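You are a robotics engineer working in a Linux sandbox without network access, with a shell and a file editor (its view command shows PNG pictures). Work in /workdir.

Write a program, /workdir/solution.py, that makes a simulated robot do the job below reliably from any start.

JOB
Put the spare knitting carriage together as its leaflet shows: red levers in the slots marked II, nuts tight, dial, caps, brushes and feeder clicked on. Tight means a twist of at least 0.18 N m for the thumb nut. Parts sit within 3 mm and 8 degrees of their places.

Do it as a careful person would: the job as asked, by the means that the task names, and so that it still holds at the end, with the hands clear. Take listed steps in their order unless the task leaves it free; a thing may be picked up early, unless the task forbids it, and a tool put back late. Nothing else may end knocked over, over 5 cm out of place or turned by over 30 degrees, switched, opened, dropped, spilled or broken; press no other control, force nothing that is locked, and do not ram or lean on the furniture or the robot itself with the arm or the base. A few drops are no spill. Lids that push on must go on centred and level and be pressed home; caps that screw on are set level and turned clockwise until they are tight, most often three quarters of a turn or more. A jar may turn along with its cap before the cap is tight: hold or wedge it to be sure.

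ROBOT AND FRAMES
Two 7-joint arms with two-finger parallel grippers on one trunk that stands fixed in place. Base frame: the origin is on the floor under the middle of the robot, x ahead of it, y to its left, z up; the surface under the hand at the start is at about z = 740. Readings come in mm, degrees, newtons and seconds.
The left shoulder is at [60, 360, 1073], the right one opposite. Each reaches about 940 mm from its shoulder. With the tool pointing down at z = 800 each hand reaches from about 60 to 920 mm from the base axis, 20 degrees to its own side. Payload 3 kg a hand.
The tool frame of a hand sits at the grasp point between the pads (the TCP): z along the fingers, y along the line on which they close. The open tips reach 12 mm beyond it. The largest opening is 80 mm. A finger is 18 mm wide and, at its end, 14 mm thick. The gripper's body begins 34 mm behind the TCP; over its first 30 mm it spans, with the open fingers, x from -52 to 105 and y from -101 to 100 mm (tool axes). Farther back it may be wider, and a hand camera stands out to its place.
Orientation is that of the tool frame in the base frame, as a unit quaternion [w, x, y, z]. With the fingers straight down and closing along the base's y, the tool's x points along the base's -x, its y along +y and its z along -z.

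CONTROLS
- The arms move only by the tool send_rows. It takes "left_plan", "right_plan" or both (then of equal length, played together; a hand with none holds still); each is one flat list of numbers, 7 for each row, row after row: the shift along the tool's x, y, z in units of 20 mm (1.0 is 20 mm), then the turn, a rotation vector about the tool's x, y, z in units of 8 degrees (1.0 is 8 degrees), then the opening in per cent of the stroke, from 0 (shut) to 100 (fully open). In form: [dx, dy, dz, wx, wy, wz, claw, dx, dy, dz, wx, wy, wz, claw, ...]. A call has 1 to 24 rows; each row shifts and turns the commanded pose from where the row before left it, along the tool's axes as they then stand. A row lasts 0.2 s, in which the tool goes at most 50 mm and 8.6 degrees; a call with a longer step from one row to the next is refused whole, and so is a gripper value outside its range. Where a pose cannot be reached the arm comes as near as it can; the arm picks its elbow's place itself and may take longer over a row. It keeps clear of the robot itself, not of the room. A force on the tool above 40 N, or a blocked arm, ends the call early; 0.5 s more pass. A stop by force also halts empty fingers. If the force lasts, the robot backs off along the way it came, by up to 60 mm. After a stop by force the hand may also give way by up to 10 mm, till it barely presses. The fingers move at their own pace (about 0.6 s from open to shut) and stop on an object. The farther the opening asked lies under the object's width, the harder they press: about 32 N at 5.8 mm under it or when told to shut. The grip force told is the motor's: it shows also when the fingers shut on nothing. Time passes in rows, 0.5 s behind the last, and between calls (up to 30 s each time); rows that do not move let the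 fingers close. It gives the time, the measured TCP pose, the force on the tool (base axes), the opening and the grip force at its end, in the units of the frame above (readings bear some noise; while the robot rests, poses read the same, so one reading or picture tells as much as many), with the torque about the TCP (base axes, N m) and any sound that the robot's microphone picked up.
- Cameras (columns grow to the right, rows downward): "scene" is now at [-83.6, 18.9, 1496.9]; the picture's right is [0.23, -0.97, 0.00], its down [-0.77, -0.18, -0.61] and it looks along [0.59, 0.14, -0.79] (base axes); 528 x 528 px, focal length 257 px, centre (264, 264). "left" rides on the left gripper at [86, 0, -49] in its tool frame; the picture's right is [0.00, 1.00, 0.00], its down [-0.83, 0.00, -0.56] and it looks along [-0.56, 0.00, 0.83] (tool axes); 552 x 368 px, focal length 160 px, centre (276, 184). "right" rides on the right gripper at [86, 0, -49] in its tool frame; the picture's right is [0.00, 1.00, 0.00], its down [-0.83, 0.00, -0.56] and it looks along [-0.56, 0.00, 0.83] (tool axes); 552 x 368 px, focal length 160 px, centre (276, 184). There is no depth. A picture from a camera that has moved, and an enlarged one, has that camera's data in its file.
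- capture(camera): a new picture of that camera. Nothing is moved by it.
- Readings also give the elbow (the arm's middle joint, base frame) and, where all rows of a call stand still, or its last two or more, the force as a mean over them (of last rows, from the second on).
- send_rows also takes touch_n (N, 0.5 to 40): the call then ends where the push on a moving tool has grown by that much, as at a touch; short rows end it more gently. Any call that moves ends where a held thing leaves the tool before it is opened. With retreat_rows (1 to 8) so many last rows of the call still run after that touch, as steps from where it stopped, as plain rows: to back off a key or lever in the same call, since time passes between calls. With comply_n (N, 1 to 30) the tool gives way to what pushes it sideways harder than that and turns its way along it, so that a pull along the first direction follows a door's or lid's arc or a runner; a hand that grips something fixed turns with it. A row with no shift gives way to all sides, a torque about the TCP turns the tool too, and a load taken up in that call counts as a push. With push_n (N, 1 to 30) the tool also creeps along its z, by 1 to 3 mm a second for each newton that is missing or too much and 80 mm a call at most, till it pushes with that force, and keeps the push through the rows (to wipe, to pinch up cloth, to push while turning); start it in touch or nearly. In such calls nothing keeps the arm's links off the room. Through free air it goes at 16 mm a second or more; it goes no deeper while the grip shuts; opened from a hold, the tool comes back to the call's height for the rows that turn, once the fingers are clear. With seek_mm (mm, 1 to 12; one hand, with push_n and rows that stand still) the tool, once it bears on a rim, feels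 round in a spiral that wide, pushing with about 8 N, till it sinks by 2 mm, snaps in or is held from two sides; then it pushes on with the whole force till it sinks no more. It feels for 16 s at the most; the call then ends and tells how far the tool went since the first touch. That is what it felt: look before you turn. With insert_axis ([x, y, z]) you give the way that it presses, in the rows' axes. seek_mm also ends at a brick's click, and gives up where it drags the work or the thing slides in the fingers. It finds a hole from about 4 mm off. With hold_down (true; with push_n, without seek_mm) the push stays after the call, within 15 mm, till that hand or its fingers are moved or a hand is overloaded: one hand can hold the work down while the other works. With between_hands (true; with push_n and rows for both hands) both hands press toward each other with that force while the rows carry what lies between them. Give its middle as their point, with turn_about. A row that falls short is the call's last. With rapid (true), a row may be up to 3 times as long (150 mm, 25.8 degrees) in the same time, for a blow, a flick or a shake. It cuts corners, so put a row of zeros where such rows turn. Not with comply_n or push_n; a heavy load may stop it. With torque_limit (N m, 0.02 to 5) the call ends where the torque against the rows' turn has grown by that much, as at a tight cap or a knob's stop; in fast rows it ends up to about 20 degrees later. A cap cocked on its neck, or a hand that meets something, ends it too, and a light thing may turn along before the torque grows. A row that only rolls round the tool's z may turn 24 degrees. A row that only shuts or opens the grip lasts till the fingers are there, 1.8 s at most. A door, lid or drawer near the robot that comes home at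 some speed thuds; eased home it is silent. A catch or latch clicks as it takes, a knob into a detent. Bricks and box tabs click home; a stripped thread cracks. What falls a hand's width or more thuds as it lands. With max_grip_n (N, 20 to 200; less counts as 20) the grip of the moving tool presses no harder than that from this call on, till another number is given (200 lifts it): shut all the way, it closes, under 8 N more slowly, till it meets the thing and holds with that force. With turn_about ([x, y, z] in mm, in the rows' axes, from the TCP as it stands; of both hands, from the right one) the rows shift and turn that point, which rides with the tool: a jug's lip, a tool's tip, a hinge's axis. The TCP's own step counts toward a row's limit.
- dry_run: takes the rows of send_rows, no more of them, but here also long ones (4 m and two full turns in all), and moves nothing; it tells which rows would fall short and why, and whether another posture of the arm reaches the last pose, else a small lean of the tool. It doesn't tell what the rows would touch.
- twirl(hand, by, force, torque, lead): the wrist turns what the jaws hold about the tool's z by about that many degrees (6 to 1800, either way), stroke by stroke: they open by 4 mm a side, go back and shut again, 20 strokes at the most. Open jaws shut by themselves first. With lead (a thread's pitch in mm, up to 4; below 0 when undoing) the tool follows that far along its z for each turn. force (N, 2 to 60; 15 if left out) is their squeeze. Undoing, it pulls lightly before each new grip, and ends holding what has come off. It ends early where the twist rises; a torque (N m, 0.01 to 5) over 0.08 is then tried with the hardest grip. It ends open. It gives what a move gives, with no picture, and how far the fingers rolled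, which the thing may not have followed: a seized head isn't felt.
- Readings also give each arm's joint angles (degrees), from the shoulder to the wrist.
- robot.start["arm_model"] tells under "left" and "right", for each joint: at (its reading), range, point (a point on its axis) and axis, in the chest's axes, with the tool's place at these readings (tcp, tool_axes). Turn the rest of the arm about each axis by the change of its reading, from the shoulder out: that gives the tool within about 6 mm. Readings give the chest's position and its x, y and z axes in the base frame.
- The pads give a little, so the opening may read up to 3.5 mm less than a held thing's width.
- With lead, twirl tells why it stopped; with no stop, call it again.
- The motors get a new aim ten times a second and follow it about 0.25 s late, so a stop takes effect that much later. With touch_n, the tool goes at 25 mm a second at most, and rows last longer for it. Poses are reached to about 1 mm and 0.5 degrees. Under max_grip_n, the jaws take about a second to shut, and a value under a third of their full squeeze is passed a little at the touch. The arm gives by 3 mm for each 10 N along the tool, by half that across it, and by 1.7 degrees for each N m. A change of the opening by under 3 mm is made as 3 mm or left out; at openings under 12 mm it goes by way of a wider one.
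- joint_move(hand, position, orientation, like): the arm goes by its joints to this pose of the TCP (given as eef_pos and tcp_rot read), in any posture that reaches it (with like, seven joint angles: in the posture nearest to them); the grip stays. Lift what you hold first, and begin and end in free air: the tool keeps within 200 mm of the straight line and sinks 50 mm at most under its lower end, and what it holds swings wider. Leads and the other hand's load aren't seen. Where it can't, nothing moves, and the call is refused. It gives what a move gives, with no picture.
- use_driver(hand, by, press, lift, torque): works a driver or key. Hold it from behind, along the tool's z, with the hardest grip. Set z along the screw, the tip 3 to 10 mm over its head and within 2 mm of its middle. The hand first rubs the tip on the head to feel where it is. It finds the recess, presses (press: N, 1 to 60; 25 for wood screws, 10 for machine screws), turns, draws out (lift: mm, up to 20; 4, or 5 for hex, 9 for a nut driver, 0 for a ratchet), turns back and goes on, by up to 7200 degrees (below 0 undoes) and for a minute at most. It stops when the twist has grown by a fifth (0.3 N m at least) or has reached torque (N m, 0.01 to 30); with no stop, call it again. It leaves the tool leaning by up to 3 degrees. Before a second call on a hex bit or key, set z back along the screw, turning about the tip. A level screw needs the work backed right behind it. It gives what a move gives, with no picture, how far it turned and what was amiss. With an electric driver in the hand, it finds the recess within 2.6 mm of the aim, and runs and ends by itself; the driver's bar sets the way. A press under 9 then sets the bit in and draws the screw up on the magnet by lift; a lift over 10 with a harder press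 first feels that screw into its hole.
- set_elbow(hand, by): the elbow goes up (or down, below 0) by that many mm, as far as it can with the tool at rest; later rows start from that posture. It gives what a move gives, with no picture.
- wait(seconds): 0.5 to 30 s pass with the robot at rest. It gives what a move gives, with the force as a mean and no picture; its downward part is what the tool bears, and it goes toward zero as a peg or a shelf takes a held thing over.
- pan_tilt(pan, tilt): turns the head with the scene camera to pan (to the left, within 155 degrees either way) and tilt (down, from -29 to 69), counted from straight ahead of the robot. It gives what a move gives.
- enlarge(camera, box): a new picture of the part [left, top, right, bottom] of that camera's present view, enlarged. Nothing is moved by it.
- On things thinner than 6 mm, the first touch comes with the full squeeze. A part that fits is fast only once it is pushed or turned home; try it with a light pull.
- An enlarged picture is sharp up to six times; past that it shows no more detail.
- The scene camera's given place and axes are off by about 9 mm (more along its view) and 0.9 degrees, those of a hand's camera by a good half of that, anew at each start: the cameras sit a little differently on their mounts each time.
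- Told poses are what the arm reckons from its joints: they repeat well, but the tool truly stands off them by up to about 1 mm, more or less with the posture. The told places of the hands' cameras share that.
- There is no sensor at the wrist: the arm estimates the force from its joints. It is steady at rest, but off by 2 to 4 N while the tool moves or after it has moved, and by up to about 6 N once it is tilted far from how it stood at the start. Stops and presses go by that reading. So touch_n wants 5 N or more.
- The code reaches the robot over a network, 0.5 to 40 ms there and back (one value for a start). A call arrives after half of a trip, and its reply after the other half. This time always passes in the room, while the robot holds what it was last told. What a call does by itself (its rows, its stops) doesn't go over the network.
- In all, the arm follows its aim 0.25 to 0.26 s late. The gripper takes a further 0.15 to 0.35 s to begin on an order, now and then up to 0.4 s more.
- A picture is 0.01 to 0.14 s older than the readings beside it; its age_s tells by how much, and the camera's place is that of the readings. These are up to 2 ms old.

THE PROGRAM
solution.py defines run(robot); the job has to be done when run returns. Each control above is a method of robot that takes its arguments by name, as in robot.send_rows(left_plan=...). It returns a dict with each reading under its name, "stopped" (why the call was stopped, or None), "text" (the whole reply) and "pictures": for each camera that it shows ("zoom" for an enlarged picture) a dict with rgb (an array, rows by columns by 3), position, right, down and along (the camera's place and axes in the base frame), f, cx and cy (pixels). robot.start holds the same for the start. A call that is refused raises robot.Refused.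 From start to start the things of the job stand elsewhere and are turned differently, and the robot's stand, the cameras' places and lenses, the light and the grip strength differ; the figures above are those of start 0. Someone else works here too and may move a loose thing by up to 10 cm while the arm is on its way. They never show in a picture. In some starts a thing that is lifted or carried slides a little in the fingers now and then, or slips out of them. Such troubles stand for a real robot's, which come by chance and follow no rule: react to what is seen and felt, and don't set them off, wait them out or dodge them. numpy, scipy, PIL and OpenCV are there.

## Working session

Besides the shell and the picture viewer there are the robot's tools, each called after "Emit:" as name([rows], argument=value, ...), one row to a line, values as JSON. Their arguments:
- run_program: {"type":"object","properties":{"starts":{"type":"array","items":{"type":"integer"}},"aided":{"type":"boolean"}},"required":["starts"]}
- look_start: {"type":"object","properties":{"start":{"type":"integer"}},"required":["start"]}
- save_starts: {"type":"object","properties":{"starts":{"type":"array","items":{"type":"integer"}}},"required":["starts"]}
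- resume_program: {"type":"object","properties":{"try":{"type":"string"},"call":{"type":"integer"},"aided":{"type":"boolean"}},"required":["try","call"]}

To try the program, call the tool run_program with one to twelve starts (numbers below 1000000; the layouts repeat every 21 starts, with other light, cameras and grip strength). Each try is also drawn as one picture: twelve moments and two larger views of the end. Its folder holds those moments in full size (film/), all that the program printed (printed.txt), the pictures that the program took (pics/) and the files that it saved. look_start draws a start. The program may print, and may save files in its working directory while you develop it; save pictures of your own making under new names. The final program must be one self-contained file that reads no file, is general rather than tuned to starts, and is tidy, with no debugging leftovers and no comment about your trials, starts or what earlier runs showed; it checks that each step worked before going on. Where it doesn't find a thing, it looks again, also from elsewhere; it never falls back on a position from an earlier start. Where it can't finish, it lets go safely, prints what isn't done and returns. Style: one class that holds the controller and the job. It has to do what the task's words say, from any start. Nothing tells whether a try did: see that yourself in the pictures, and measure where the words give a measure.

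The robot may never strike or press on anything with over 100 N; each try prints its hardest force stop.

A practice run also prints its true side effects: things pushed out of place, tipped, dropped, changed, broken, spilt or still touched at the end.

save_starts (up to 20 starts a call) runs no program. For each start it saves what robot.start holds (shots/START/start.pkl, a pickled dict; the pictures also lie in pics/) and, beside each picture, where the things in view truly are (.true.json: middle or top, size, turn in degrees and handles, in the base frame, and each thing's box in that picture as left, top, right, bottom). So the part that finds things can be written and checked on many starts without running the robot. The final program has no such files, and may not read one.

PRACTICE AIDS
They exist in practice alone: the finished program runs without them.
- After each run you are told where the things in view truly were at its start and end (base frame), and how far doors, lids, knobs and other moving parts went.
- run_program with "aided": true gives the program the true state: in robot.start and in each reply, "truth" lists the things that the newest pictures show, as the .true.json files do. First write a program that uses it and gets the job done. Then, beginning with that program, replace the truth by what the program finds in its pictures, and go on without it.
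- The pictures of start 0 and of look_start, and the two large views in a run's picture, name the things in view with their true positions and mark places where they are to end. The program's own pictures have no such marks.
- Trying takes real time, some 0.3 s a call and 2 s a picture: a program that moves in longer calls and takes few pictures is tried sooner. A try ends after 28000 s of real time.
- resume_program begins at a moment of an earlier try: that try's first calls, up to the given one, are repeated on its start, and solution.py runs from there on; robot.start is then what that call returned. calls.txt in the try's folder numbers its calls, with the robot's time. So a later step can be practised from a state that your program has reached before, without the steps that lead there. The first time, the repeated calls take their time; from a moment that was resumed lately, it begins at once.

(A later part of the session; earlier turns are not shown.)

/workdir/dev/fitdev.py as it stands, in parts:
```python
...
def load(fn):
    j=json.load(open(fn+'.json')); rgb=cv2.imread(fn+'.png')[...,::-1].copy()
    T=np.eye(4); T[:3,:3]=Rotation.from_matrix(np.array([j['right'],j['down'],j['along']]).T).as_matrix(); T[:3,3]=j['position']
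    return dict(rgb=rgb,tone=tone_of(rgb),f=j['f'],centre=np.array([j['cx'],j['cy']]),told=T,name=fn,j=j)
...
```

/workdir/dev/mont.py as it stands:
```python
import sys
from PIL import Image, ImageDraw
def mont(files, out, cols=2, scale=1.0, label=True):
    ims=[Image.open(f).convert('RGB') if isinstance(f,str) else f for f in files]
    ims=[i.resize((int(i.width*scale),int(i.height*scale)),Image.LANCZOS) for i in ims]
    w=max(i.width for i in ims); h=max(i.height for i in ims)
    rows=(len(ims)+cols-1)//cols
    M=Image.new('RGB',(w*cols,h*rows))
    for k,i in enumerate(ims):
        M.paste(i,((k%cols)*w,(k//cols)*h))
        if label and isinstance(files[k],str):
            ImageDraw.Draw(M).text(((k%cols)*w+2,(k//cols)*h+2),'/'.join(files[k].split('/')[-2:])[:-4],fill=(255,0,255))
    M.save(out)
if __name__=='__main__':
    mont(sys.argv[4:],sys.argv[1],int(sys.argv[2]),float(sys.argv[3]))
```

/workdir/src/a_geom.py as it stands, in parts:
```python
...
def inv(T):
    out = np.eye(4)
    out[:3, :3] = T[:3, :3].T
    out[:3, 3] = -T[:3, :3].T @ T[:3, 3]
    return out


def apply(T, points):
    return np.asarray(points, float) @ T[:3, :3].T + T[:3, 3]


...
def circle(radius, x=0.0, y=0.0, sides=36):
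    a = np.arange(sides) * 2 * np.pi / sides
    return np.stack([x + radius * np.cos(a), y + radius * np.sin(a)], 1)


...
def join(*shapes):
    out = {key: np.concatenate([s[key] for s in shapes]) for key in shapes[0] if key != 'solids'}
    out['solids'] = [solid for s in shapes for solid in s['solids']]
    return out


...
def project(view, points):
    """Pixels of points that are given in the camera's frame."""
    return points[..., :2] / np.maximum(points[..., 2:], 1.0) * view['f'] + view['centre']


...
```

```bash
cd /workdir && cat dev/cal4.py dev/cal5.py | head -150; ls runs/005_start0 | head -100; python3 -c "
import json;print(json.dumps(json.load(open('shots/0/pics/000_scene.true.json')),indent=0)[:2500])"
```

```text
from fitdev import *
R='runs/005_start0/'
XL=np.load('/tmp/x1.npy')[:6]; XR=np.load('/tmp/xr.npy')
XL[:3]+=MOUNT[:3,:3].T@[0,0,-2.1]
K=dict(creases=False)
def camf(g): return block(np.array([[-g.d/2,-g.b],[g.d/2,-g.t],[g.d/2,g.t],[-g.d/2,g.b]]),0,15,g.c)
def lever(g): return join(block(rect(-g.w/2,g.w/2,-g.l/2,g.l/2),0,g.t,g.c0),block(rect(-g.w2/2,g.w2/2,g.y0,g.y1),g.t,32,g.c))
def trip(g): return join(block(rect(-g.a/2,g.a/2,-g.a/2,g.a/2),0,18,g.c),prism(np.array([[g.a/2,-g.n0],[g.l,-g.n1],[g.l,g.n1],[g.a/2,g.n0]]),g.z0,g.z1,**K))
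def ringf(g): return join(lathe([(g.r-g.c0,0),(g.r,g.c0),(g.r,8-g.c),(g.r-g.c,8)],**K),mark(circle(g.hole),8))
def cap(g): return lathe([(g.r-g.c0,0),(g.r,g.c0),(g.r,16-g.c),(g.r-g.c,16)],**K)
def nut(g): return join(lathe([(g.r0,0),(g.r0,g.z0)],**K),lathe([(g.r,g.z0),(g.r,20-g.c),(g.r-g.c,20)],**K),mark(circle(g.hole),20))
def dial(g): return lathe([(g.r,0),(g.r,17-g.c),(g.r-g.c,17)],**K)
def brush(g): return join(lathe([(g.r0,g.z0),(g.r0,g.z1)],**K),lathe([(g.r,g.z1),(g.r,g.h-g.c),(g.r-g.c,g.h)],**K))
def feeder(g): return join(lathe([(g.r,0),(g.r,g.z1-g.c),(g.r-g.c,g.z1)],**K),lathe([(g.r1,g.z1),(g.r2,g.h)]),mark(circle(g.hole),g.h))
S={'rcam':(camf,dict(d=26,b=28,t=10,c=.5),(416.6,253.8,-112),'t012'),
'scam':(camf,dict(d=28,b=19,t=9,c=.5),(682,-239.8,235.5),'t012'),
'hold':(lever,dict(w=11,l=44,t=6,w2=11,y0=9,y1=21,c0=.5,c=1.2),(386.3,178,18),'t012'),
'slip':(lever,dict(w=14,l=44,t=6,w2=14,y0=9,y1=21,c0=.5,c=1.2),(482,133,132.6),'t012'),
'trip':(trip,dict(a=18,c=.5,n0=4.8,n1=1.5,l=25,z0=9,z1=15),(650.8,-135,62),'t01'),
'ring':(ringf,dict(r=26,c=1,c0=.5,hole=4.6),(485.4,-66.2,0),'t01'),
'cap':(cap,dict(r=9,c0=.3,c=1.5),(462,-232.4,0),'t01'),
'nut':(nut,dict(r0=8.4,z0=6.5,r=13,c=1,hole=3.4),(393.5,85.7,0),'t01'),
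'dial':(dial,dict(r=22,c=1.5),(841.5,-310.3,0),'t01'),
'brush':(brush,dict(r0=15,z0=1,z1=3.5,r=7.5,h=19,c=1.2),(652.2,-65.3,0),'t01'),
'feeder':(feeder,dict(r=10,z1=18,c=1.5,r1=3.5,r2=8,h=28,hole=2.8),(596,-30.3,0),'t01'),
}
def run(name,f,P,xya,ks,reaches=(12,8,5,3,3,2,2),tilt=0,sp=1.):
    x,y,a=xya; names=list(P); n=len(P); V=[load(R+name+'_'+k) for k in ks]
    X=XL if V[0]['j']['hand']=='left' else XR; X=pose(X[:3],X[3:])
    def model(x):
        return f(type('g',(),dict(zip(names,x[:n])))),[inv(v['told']@X@pose(x[n+6+3*k:n+9+3*k]))@flat(*x[n:n+4])@pose(turn=(x[n+4],x[n+5],0)) for k,v in enumerate(V)]
    x,sd=joint(V,model,np.r_[list(P.values()),x,y,740,a,0,0,np.zeros(3*len(V))],np.r_[[sp]*n,3,3,.7,3,tilt+.01,tilt+.01,[.4]*3*len(V)],screens=fscreens,reaches=reaches)
    print(name,{k:round(float(v),2) for k,v in zip(names,x)},x[n:n+6],sd[:n].max().round(2))
    shape,Ts=model(x); return [overlay(v,shape,T,fscreens(0)) for v,T in list(zip(V,Ts))]
if __name__=='__main__':
  ims=[]
  for name in sys.argv[1:]: ims+=[i[:,92:460] for i in run(name,*S[name])[:3]]
  sheet(ims[-12:],6,scale=.75)
  import geo
  def C(n):
    v=load(R+n); T=v['told']@pose(XL[:3],XL[3:]); return dict(position=T[:3,3],right=T[:3,0],down=T[:3,1],along=T[:3,2],f=v['f'],cx=v['centre'][0],cy=v['centre'][1])
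  def tri(o,T): return apply(inv(T),geo.tri([(C(n),u%552,v%368) for n,u,v in o]))
  T=flat(640,480,740,186)
  for n,o in {'h0':[('cover_t',266,199),('cover_0',820,204),('cover_1',1418,167),('cover_2',255,497)],'hL':[('cover_t',110,130),('cover_0',663,165),('cover_1',1360,258),('cover_2',408,542)],'hR':[('cover_t',410,89),('cover_0',963,139),('cover_1',1313,46),('cover_2',127,565)],
    'c':[('cover_t',123,286),('cover_0',668,259),('cover_1',1488,270),('cover_2',483,404)],'c2':[('cover_0',570,85),('cover_1',1287,284)],'cb':[('cover_0',587,55),('cover_1',1270,244)],'sock':[('cover_t',217,50),('cover_0',774,127),('cover_1',1305,200),('cover_2',297,590)],'sock2':[('cover_0',768,81),('cover_1',1256,206),('cover_2',298,616)],
    'lug':[('cover_t',202,133),('cover_0',758,187),('cover_1',1360,226),('cover_2',318,560)],'lug2':[('cover_t',310,77),('cover_0',865,153),('cover_1',1315,152),('cover_2',216,590)]}.items(): print('cover',n,tri(o,T))
  T=flat(836,477,740,-86)
  for n,o in {'hL':[('handle_t',664,520),('handle_0',1213,509),('handle_2',687,783)],'hR':[('handle_t',963,517),('handle_0',1519,509),('handle_2',908,948)],'c':[('handle_t',629,488),('handle_0',1181,489),('handle_2',686,737)],'c2':[('handle_0',1294,528),('handle_1',228,815),('handle_2',740,853)],'g':[('handle_t',720,514),('handle_0',1277,577),('handle_1',256,893)]}.items(): print('handle',n,tri(o,T))
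  T=flat(366,454,740,239)
  for n,o in {'hL':[('sinker_t',1270,853),('sinker_0',166,1251),('sinker_1',903,1290),('sinker_2',1334,1193)],'hR':[('sinker_t',1458,853),('sinker_0',355,1246),('sinker_1',728,1289),('sinker_2',1344,1332)],'pin':[('sinker_t',1367,920),('sinker_0',263,1302),('sinker_1',815,1261),('sinker_2',1395,1282)],'pinL':[('sinker_t',1194,916),('sinker_0',89,1304),('sinker_1',996,1263)],'pinR':[('sinker_t',1535,915),('sinker_0',433,1293),('sinker_1',633,1262),('sinker_2',1389,1389)],
   'fl':[('sinker_t',1216,805),('sinker_0',116,1243),('sinker_1',938,1328)],'fr':[('sinker_t',1510,806),('sinker_0',403,1236),('sinker_1',693,1327)],'a':[('sinker_t',1154,893),('sinker_0',47,1280),('sinker_1',1033,1256)],'b':[('sinker_t',1168,933),('sinker_0',59,1307),('sinker_1',1035,1237)],'c':[('sinker_t',1197,955),('sinker_0',88,1319),('sinker_1',1016,1224)],'d':[('sinker_t',1230,840),('sinker_1',943,1296)]}.items(): print('sinker',n,tri(o,T))
from cal4 import *
def rod(r,y0,y1,z,sides=24):
    return moved(lathe([(r,y0),(r,y1)],sides=sides,creases=False),pose((0,0,z),(-90,0,0)))
def cover(g):
    return join(prism(rect(g.x0,g.x1,-g.w,g.w),g.zt,g.z),prism(rect(g.x0,g.x0+3,-g.w,g.w),g.zb,g.zt),prism(rect(g.x1-3,g.x1,-g.w,g.w),g.zb2,g.zt),
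      mark(circle(g.r0),g.z),mark(circle(g.r1,36,68),g.z),mark(circle(g.r1,36,-68),g.z),
      block(rect(g.l0,g.l1,-g.lw,g.lw),g.z,g.lh,2),rim(rect(g.sx-g.si,g.sx+g.si,-g.si,g.si),g.sw,g.z,g.sh),mark(np.array([[g.m0,-g.mw],[g.m1,0],[g.m0,g.mw]]),g.z))
def handle(g):
    o=[]
    for s in (1,-1):
        o+=[prism(rect(-g.w,g.w,*sorted((s*g.y0,s*g.y1))),0,g.t),mark(circle(g.r,0,s*g.hy),g.t),lathe([(g.lr,g.t),(g.lr,32)],0,s*g.ly,creases=False)]
    return join(*o,rod(g.gr,-g.gl,g.gl,g.gz))
def sinker(g):
    half=np.array([[g.xd,g.yd],[g.xa,g.ya],[g.xb,g.yb],[g.x0,g.yc]]); o=np.r_[half,half[::-1]*[1,-1]]
    L=[prism(o,0,g.t,**K),prism(rect(g.xd-5,g.x1,-g.yf,g.yf),0,g.t,**K),prism(rect(g.x1-g.ft,g.x1,-g.yf,g.yf),g.t,g.fh,**K)]
    for s in (1,-1): L+=[mark(circle(g.r,0,s*g.hy),g.t),lathe([(g.pr,g.t),(g.pr,g.ph-.8),(g.pr-.8,g.ph)],g.px,s*g.py,**K)]
    return join(*L,lathe([(g.pr,g.t),(g.pr,g.ph-.8),(g.pr-.8,g.ph)],g.qx,0,**K))
ims=run('cover',cover,dict(x0=-36,x1=84,w=90,zt=19.5,z=22.5,zb=3,zb2=3,r0=4.7,r1=5,l0=29,l1=43,lw=25,lh=37,sx=68,si=9.6,sw=2.5,sh=27,m0=-34,m1=-27,mw=4),(665,482.6,186),'t012',sp=2)
ims+=run('handle',handle,dict(w=12,y0=32,y1=80,t=6.5,r=5,hy=68,lr=5.5,ly=41,gr=8.5,gl=31,gz=43),(836,477,-86),'t012',sp=2)
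ims+=run('sinker',sinker,dict(xd=5,yd=60,xa=-17,ya=101,xb=-32,yb=98,x0=-40,yc=88,t=3.5,x1=15,yf=60,ft=2,fh=14,r=4,hy=43,pr=3,ph=12,px=-24,py=81,qx=-25),(359.8,443.7,239),'t012',sp=2,tilt=2,reaches=(16,12,8,8,5,3,3,2,2))
sheet(ims,3)
base0.json
base0.png
base1.json
base1.png
base2.json
base2.png
base3.json
base3.png
base4.json
base4.png
base5.json
base5.png
base6.json
base6.png
brush_0.json
brush_0.png
brush_1.json
brush_1.png
brush_t.json
brush_t.png
bz0.json
bz0.png
bz1.json
bz1.png
bz2.json
bz2.png
bz3.json
bz3.png
bz4.json
bz4.png
bz5.json
bz5.png
bz6.json
bz6.png
calls.txt
cap_0.json
cap_0.png
cap_1.json
cap_1.png
cap_t.json
cap_t.png
cover_0.json
cover_0.png
cover_1.json
cover_1.png
cover_2.json
cover_2.png
cover_t.json
cover_t.png
dial_0.json
dial_0.png
dial_1.json
dial_1.png
dial_t.json
dial_t.png
feeder_0.json
feeder_0.png
feeder_1.json
feeder_1.png
feeder_t.json
feeder_t.png
film
film.png
handle_0.json
handle_0.png
handle_1.json
handle_1.png
handle_2.json
handle_2.png
handle_t.json
handle_t.png
hold_0.json
hold_0.png
hold_1.json
hold_1.png
hold_2.json
hold_2.png
hold_t.json
hold_t.png
nut_0.json
nut_0.png
nut_1.json
nut_1.png
nut_t.json
nut_t.png
pics
printed.txt
rcam_0.json
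rcam_0.png
rcam_1.json
rcam_1.png
rcam_2.json
rcam_2.png
rcam_t.json
rcam_t.png
ring_0.json
ring_0.png
ring_1.json
ring_1.png
ring_t.json
{
"time_s": 0.0,
"things": [
{
"name": "raising cam",
"centre": [
416.0,
254.0,
747.0
],
"size": [
56.0,
26.0,
15.0
],
"yaw": -22.0,
"tilt": 0,
"foot_top_z": [
740.0,
755.0
],
"box": [
223,
263,
235,
276
]
},
{
"name": "stitch cam",
"centre": [
773.0,
-198.0,
747.0
],
"size": [
38.0,
28.0,
15.0
],
"yaw": -87.0,
"tilt": 0,
"foot_top_z": [
740.0,
755.0
],
"box": [
353,
220,
363,
228
]
},
{
"name": "stitch cam",
"centre": [
681.0,
-240.0,
747.0
],
"size": [
38.0,
28.0,
15.0
],
"yaw": 146.0,
"tilt": 0,
"foot_top_z": [
740.0,
755.0
],
"box": [
362,
235,
373,
245
]
},
{
"name": "loose hold lever",
"centre": [
385.0,
178.0,
756.0
],
"size": [
44.0,
11.0,
32.0
],
"yaw": 108.0,
"tilt": 0,
"foot_top_z": [
740.0,
772.0
],
"box": [
242,
277,
255,
284
]
},
{
"name": "loose slip lever",
"centre": [
481.0,
133.0,
756.0
],
"size": [
44.0,
14.0,
32.0
],
"yaw": -137.0,
"tilt": 0,
"foot_top_z": [
740.0,
772.0
],
"box": [
262,
259,
271,
269
]
},
{
"name": "loose hold lever",
"centre": [
584.0,
-265.0,
756.0
],
"size": [
44.0,
11.0,
32.0
],
"yaw": -127.0,
"tilt": 0,
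"foot_top_z": [
740.0,
772.0
],
"box": [
370,
257,
383,
266
]
},
{
"name": "loose slip lever",
"centre": [
345.0,
-201.0,
756.0
],
"size": [
44.0,
14.0,
32.0
],
"yaw": 67.0,
"tilt": 0,
"foot_top_z": [
740.0,
772.0
],
"box": [
351,
305,
365,
319
]
},
{
"name": "carriage cover",
"centre": [
640.0,
480.0,
759.0
],
"size": [
180.0,
120.0,
38.0
],
"yaw": 96.0,
"tilt": 0,
"foot_top_z": [
740.0,
778.0
],
"box": [
169,
206,
219,
233
]
},
{
"name": "dial ring",
"centre": [
484.0,
-67.0,
744.0
],
"size": [
52.0,
49.0,
8.0
],
"yaw": -177.0,
"tilt": 0,
"foot_top_z": [
740.0,
748.0
],
"box": [
313,
266,
328,
279
]
},
{
"name": "loose carriage handle",
"centre": [
836.0,
477.0,
766.0
],
"size": [
160.0,
24.0,
52.0
],
"yaw": 4.0,
"tilt": 0,
"foot_top_z": [
740.0,
792.0
],
"box": [
205,
180,
219,
205
]
},
{
"name": "counter tripper",
"centre": [
653.0,
-128.0,
749.0
],
"size": [
18.0,
34.0,
18.0
],
"yaw": -28.0,
"tilt": 0,
"foot_top_z": [
740.0,
758.0
],
"box": [
336,
238,
345,
245
]
},
{
"name": "sinker plate",
"centre": [
366.0,
454.0,
749.0
],
"size": [
202.0,
56.0,
14.0
],
"yaw": 149.0,
"tilt": 2,
"foot_top_z": [
739.0,
758.0
],
"box": [
147,
254,
196,
290
]
},
{
"name": "numbered dial",
"centre": [
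840.0,
-311.0,
748.0
],
"size": [
44.0,
44.0,
17.0
],
"yaw": 138.0,
"tilt": 0,
"foot_top_z": [
740.0,
757.0
],
"box": [
379,
212,
391,
222
]
},
{
"name": "handle cap",
"centre": [
393.0,
-94.0,
748.0
],
"size": [
18.0,
18.0,
16.0
]
```

View /workdir/start0/pics/000_scene.png

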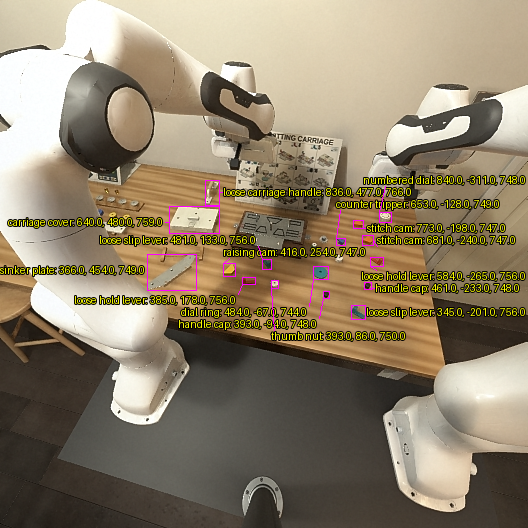

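```bash
cd /workdir && ls runs/003_start0 runs/004_start0 runs/006_start0 runs/007_start0 | tr '\n' ' '; python3 dev/mont.py /tmp/m.png 3 0.9 runs/005_start0/{base0,base1,cover_0,handle_0,sinker_0,sinker_1}.png; python3 dev/mont.py /tmp/m2.png 4 0.6 runs/005_start0/{rcam_0,scam_0,hold_0,slip_0,trip_0,ring_0,cap_0,nut_0,dial_0,brush_0,feeder_0,feeder_t}.png
```

```text
runs/003_start0: a_base.json a_base.png a_l.json a_l.png a_leaf.json a_leaf.png a_ll.json a_ll.png a_m.json a_m.png a_r.json a_r.png a_scene.json a_scene.png b_left.json b_left.png b_z.json b_z.png c_left.json c_left.png calls.txt film film.png pics printed.txt solution.py  runs/004_start0: calls.txt film film.png leaf00.json leaf00.png leaf01.json leaf01.png leaf02.json leaf02.png leaf03.json leaf03.png leaf04.json leaf04.png leaf05.json leaf05.png leaf06.json leaf06.png leaf07.json leaf07.png leaf08.json leaf08.png leaf09.json leaf09.png leaf10.json leaf10.png leaf11.json leaf11.png pics printed.txt solution.py top.json top.png top_z.json top_z.png  runs/006_start0: calls.txt f10.json f10.png f100.json f100.png f33.json f33.png f65.json f65.png film film.png g0.json g0.png g1.json g1.png g2.json g2.png gz0.json gz0.png gz1.json gz1.png gz2.json gz2.png lf0.json lf0.png lf1.json lf1.png lf2.json lf2.png lf3.json lf3.png pics printed.txt solution.py  runs/007_start0: calls.txt film film.png pics printed.txt solution.py 
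```

View /tmp/m.png

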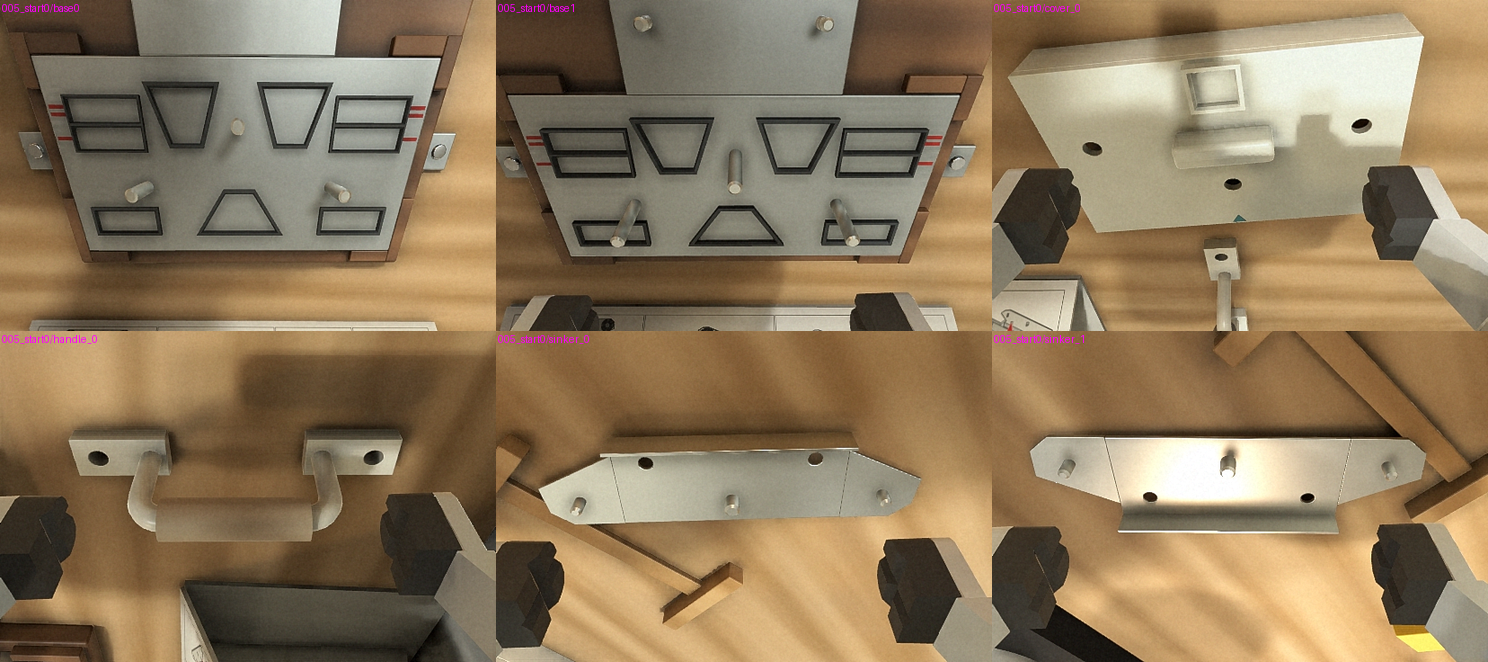

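View /tmp/m2.png

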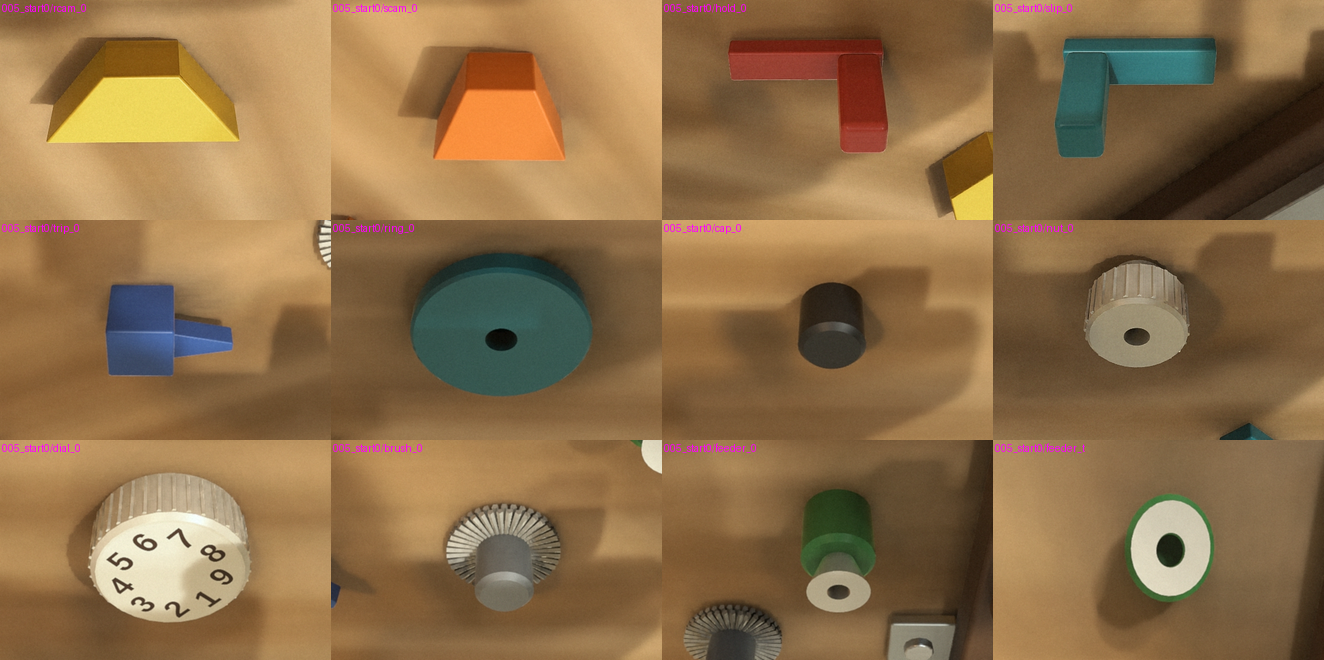

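```bash
cd /workdir && df -h . | tail -1 && du -sh runs sv shots && cat runs/005_start0/calls.txt | head -8 && ls runs/005_start0/pics | head -8 && cat > dev/col1.py <<'EOF'
from fitdev import *
import glob
import matplotlib
EOF
python3 -c "import matplotlib; print(matplotlib.__version__)"; python3 - <<'EOF'
import pickle
s=pickle.load(open('/workdir/shots/3/start.pkl','rb'))
print(s.keys()); print(s['text'][:1500]); print({k:(v if k!='rgb' else v.shape) for k,v in s['pictures']['left'].items()})
EOF
```

```text
/dev/vda        252G  1.7G   80G   3% /
239M	runs
4.0K	sv
59M	shots
1 2.1 s send_rows
2 3.3 s send_rows
3 4.2 s send_rows
4 5.2 s wait
5 5.2 s enlarge
6 6.6 s send_rows
7 7.6 s send_rows
8 8.7 s wait
000_left.json
000_left.png
000_right.json
000_right.png
000_scene.json
000_scene.png
006_zoom.json
006_zoom.png
dict_keys(['stopped', 'text', 't', 'left_eef_pos', 'left_tcp_rot', 'left_contact_force', 'left_wrist_torque', 'left_gripper_width', 'left_grip_force', 'left_joint angles', 'left_elbow', 'right_eef_pos', 'right_tcp_rot', 'right_contact_force', 'right_wrist_torque', 'right_gripper_width', 'right_grip_force', 'right_joint angles', 'right_elbow', 'chest position', 'chest axes', 'head pan, tilt', 'pictures', 'arm_model'])
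t: 0.0
left_eef_pos: [576.5, 157.0, 1058.5]
left_tcp_rot: [0.0, 0.0, 1.0, 0.0]
left_contact_force: [0.0, 0.0, 0.0]
left_wrist_torque: [0.0, 0.0, 0.0]
left_gripper_width: 80.0
left_grip_force: 0.1
left_joint angles: [13.7, 1.9, 7.8, 118.1, -0.3, 60.0, 21.7]
left_elbow: [146.8, 327.0, 1385.9]
right_eef_pos: [601.2, -283.1, 1014.9]
right_tcp_rot: [0.001, 0.001, 1.0, 0.0]
right_contact_force: [0.0, 0.0, 0.0]
right_wrist_torque: [0.0, 0.0, 0.0]
right_gripper_width: 80.0
right_grip_force: 0.1
right_joint angles: [4.7, 3.3, 3.4, 123.2, -0.2, 53.4, 8.3]
right_elbow: [159.9, -347.1, 1384.0]
chest position: [-0.0, -0.0, 1073.0]
chest axes: [[1.0, -0.0002, 0.0], [0.0002, 1.0, 0.0], [0.0, 0.0, 1.0]]
head pan, tilt: [10.9, 53.1]
{'position': array([ 490.3,  157. , 1107.6]), 'right': array([-1.e-04,  1.e+00,  1.e-03]), 'down': array([ 8.267e-01, -5.000e-04,  5.627e-01]), 'along': array([ 0.5627,  0.0009, -0.8267]), 'f': 159.6, 'cx': 276.0, 'cy': 184.0, 'age_s': 0.042, 'rgb': (368, 552, 3)}Traceback (most recent call last):
  File "<string>", line 1, in <module>
    import matplotlib; print(matplotlib.__version__)
    ^^^^^^^^^^^^^^^^^
ModuleNotFoundError: No module named 'matplotlib'
```

```bash
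cd /workdir && python3 dev/mont.py /tmp/m.png 4 0.7 sv/4/s{0,1,2,3,4,5,6,7}.png
```

```text
(no output)
```

View /tmp/m.png

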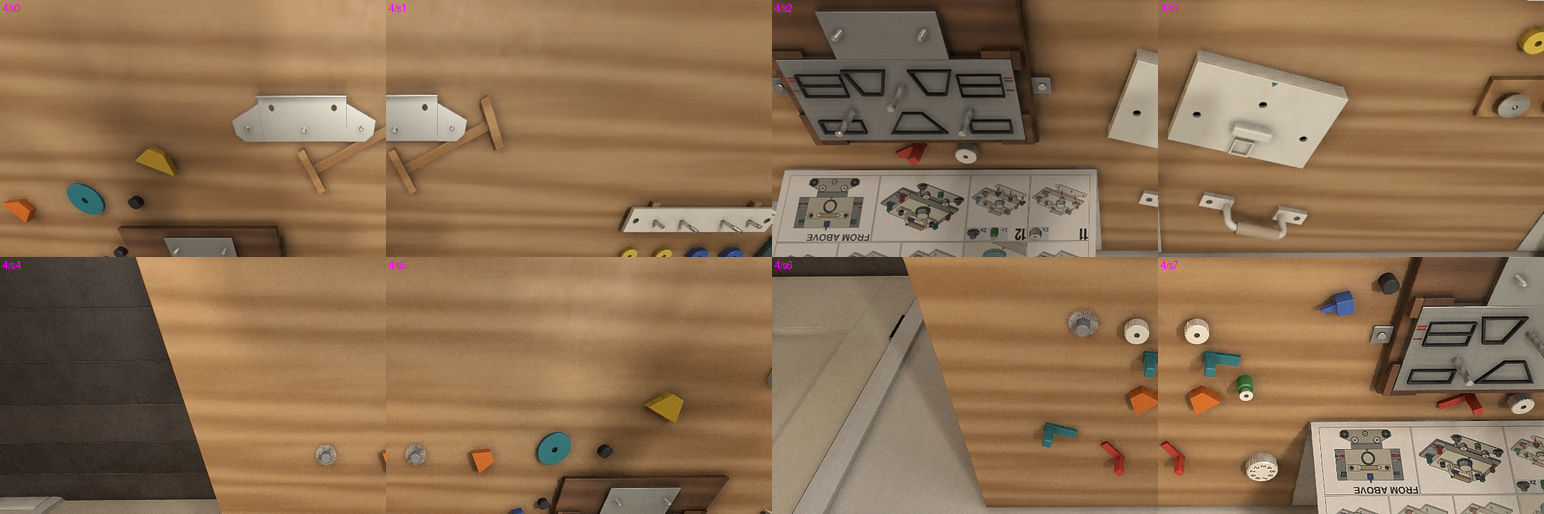

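```bash
cd /workdir && cat > dev/col1.py <<'EOF'
from fitdev import *
import glob
def truth(n):
    out=[]
    for f in glob.glob(f'/workdir/shots/{n}/pics/*.true.json'):
        for t in json.load(open(f))['things']:
            if not any(o['name']==t['name'] and np.linalg.norm(np.subtract(o['centre'],t['centre']))<3 for o in out): out.append(t)
    return out
if __name__=='__main__':
  COL={'raising cam':(255,255,0),'stitch cam':(255,128,0),'loose hold lever':(255,0,0),'loose slip lever':(0,200,200),'dial ring':(0,140,140),'counter tripper':(60,60,255),'numbered dial':(255,255,255),'thumb nut':(255,200,255),'handle cap':(120,120,120),'carriage cover':(200,255,200),'sinker plate':(160,160,255),'wood':(150,100,50)}
  im=np.zeros((700,1500,3),np.uint8); names=set(); S={}
  for n in range(20):
    tr=truth(n); names|={t['name'] for t in tr}
    for cam in (range(4),range(4,8)):
      V=[load(f'/workdir/sv/{n}/s{k}') for k in cam]
      L=[np.log(cv2.GaussianBlur(v['rgb'].astype(np.float32),(0,0),1)+8) for v in V]
      a=np.concatenate([l.reshape(-1,3) for l in L]); a=a[(a[:,0]-a[:,2]>.45)&(a[:,0]-a[:,1]<.6)]; wood=np.median(a,0)
      print(n,np.exp(wood).round(),end=' ')
      for v,l in zip(V,L):
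        def put(name,c):
          c=c-wood; p=(c[0]-c[1],c[1]-c[2],c.mean()); S.setdefault(name,[]).append(p)
          cv2.circle(im,(int(500+p[0]*300),int(300-p[1]*300)),1 if name=='wood' else 2,COL[name],-1); cv2.circle(im,(int(1150+p[1]*300),int(200-p[2]*220)),1 if name=='wood' else 2,COL[name],-1)
        for t in tr:
          if t['name'] not in COL: continue
          uv=project(v,apply(inv(v['told']),t['centre']))
          if (uv>25).all() and (uv<[527,343]).all():
            u,w=uv.astype(int); patch=l[w-14:w+15,u-14:u+15].reshape(-1,3); d=patch-wood
            key=np.hypot(d[:,0]-d[:,1],d[:,1]-d[:,2])+(-d.mean(1) if 'cap' in t['name'] else 0); put(t['name'],np.median(patch[np.argsort(-key)[:100]],0))
        if v is V[0] and cam[0]==0 or v is V[1] and cam[0]==4:
          for c in l[10:150:35,20::60].reshape(-1,3): put('wood',c)
  for x in (500,1150): cv2.line(im,(x,0),(x,699),(60,60,60))
  cv2.imwrite('/tmp/m.png',im[...,::-1]); print(names)
  for k,p in S.items(): print(k,len(p),*np.percentile(p,[2,50,98],axis=0).T)
EOF
cd dev && python3 col1.py
```

```text
0 [176. 142.  96.] 0 [185. 146.  97.] 1 [152. 120.  88.] 1 [174. 128.  89.] 2 [145. 113.  82.] 2 [178. 136.  97.] 3 [168. 126.  85.] 3 [170. 128.  87.] 4 [156. 119.  82.] 4 [166. 126.  86.] 5 [179. 130.  85.] 5 [162. 130.  88.] 6 [179. 135.  90.] 6 [163. 122.  80.] 7 [187. 145.  99.] 7 [201. 150.  99.] 8 [181. 136.  90.] 8 [180. 137.  90.] 9 [150. 109.  72.] 9 [165. 124.  84.] 10 [187. 142.  99.] 10 [180. 143. 100.] 11 [152. 120.  86.] 11 [150. 118.  84.] 12 [164. 130.  92.] 12 [192. 144.  98.] 13 [179. 134.  88.] 13 [168. 124.  83.] 14 [206. 155. 105.] 14 [171. 124.  81.] 15 [180. 145. 103.] 15 [177. 132.  87.] 16 [162. 128.  93.] 16 [151. 119.  85.] 17 [170. 131.  92.] 17 [172. 133.  94.] 18 [193.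 149. 102.] 18 [177. 140.  97.] 19 [171. 134.  91.] 19 [159. 124.  85.] {'raising cam', 'loose hold lever', 'counter tripper', 'dial ring', 'sinker plate', 'loose carriage handle', 'numbered dial', 'carriage cover', 'handle cap', 'stitch cam', 'loose slip lever', 'thumb nut'}
raising cam 31 [-0.04  0.    0.08] [0.66 0.81 0.98] [-0.78 -0.33  0.12]
loose hold lever 61 [0.66 0.74 0.87] [-0.19 -0.13  0.02] [-1.15 -0.59 -0.27]
loose slip lever 62 [-1.11 -0.95 -0.83] [-0.43 -0.39 -0.36] [-0.78 -0.37 -0.08]
dial ring 33 [-1.06 -0.97 -0.9 ] [-0.43 -0.39 -0.35] [-1.06 -0.23 -0.08]
thumb nut 30 [-0.25 -0.21 -0.11] [-0.31 -0.27 -0.17] [-0.05  0.45  0.6 ]
wood 1440 [-0.08 -0.02  0.03] [-0.13 -0.04  0.02] [-0.2   0.07  0.34]
sinker plate 31 [-0.27 -0.22 -0.2 ] [-0.39 -0.29 -0.25] [-0.01  0.31  0.71]
carriage cover 20 [-0.28 -0.22 -0.2 ] [-0.35 -0.27 -0.24] [0.28 0.53 0.63]
handle cap 59 [-0.22 -0.11 -0.04] [-0.33 -0.24 -0.1 ] [-1.58 -1.08 -0.59]
stitch cam 54 [0.3  0.39 0.46] [0.34 0.5  0.65] [-0.9  -0.51 -0.02]
numbered dial 26 [-0.26 -0.21 -0.2 ] [-0.31 -0.28 -0.25] [0.25 0.55 0.64]
counter tripper 28 [-0.59 -0.56 -0.49] [-0.89 -0.82 -0.76] [-0.81 -0.23 -0.05]
```

View /tmp/m.png

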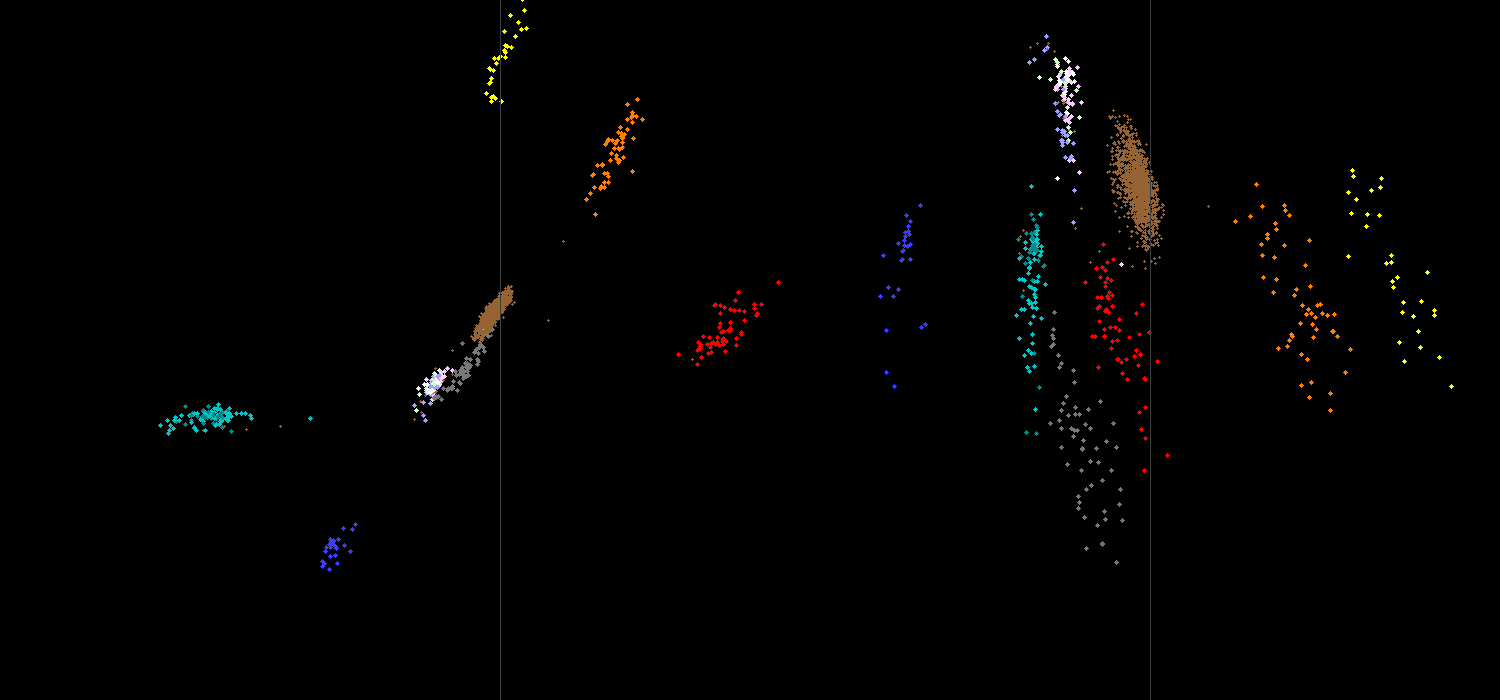

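```bash
cd /workdir/dev && cat > far.py <<'EOF'
from col1 import *
for n in range(20):
    out=[]
    for t in truth(n):
        c=np.array(t['centre']); s=np.array([60,360 if c[1]>0 else -360]); d=c[:2]-s; r=np.linalg.norm(d); az=np.degrees(np.arctan2(d[1],d[0]))
        if r>785: out.append(f"{t['name'].split()[-2][:4]}{t['name'].split()[-1][:4]}({c[0]:.0f},{c[1]:.0f}) r{r:.0f} rel{(t['yaw']-az+90)%180-90:.0f}")
    print(n,'; '.join(out))
EOF
python3 far.py
```

```text
0 
1 slipleve(879,-38) r880 rel-31; carrhand(864,553) r827 rel3
2 holdleve(813,-10) r830 rel61; holdleve(886,-181) r845 rel-3; slipleve(847,-404) r788 rel-35; carrhand(930,427) r873 rel-48
3 holdleve(821,-165) r786 rel-72; carrhand(854,479) r803 rel-17; numbdial(906,-192) r863 rel69
4 holdleve(856,-244) r804 rel27; carrhand(877,497) r828 rel63; numbdial(887,-117) r862 rel-27
5 holdleve(842,-152) r809 rel3
6 carrhand(841,644) r831 rel-85
7 stitcam(881,-91) r864 rel37; slipleve(891,-191) r848 rel38; carrhand(863,521) r819 rel71
8 carrhand(863,492) r814 rel81
9 slipleve(860,-58) r855 rel74; carrhand(889,590) r860 rel48
10 holdleve(922,-377) r862 rel6; slipleve(912,-181) r871 rel78
11 
12 dialring(905,-152) r870 rel35; carrhand(856,479) r805 rel-5
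13 raiscam(767,6) r791 rel-78; holdleve(825,-13) r840 rel-64; dialring(830,-195) r787 rel67; carrhand(873,592) r845 rel75; numbdial(859,-118) r835 rel85
14 carrhand(893,518) r848 rel9
15 holdleve(854,-315) r795 rel-73; numbdial(919,-194) r875 rel-6
16 holdleve(871,7) r884 rel-30; carrhand(872,593) r845 rel18; handcap(800,-32) r809 rel25; thumnut(864,-133) r835 rel-61
17 carrhand(863,625) r846 rel7; handcap(880,-139) r849 rel43; handcap(856,-64) r849 rel55
18 stitcam(870,-116) r846 rel-80; stitcam(844,-190) r802 rel85; carrhand(889,500) r841 rel11
19 holdleve(830,-100) r813 rel37; carrhand(926,454) r871 rel-17; thumnut(901,-190) r858 rel-63
```

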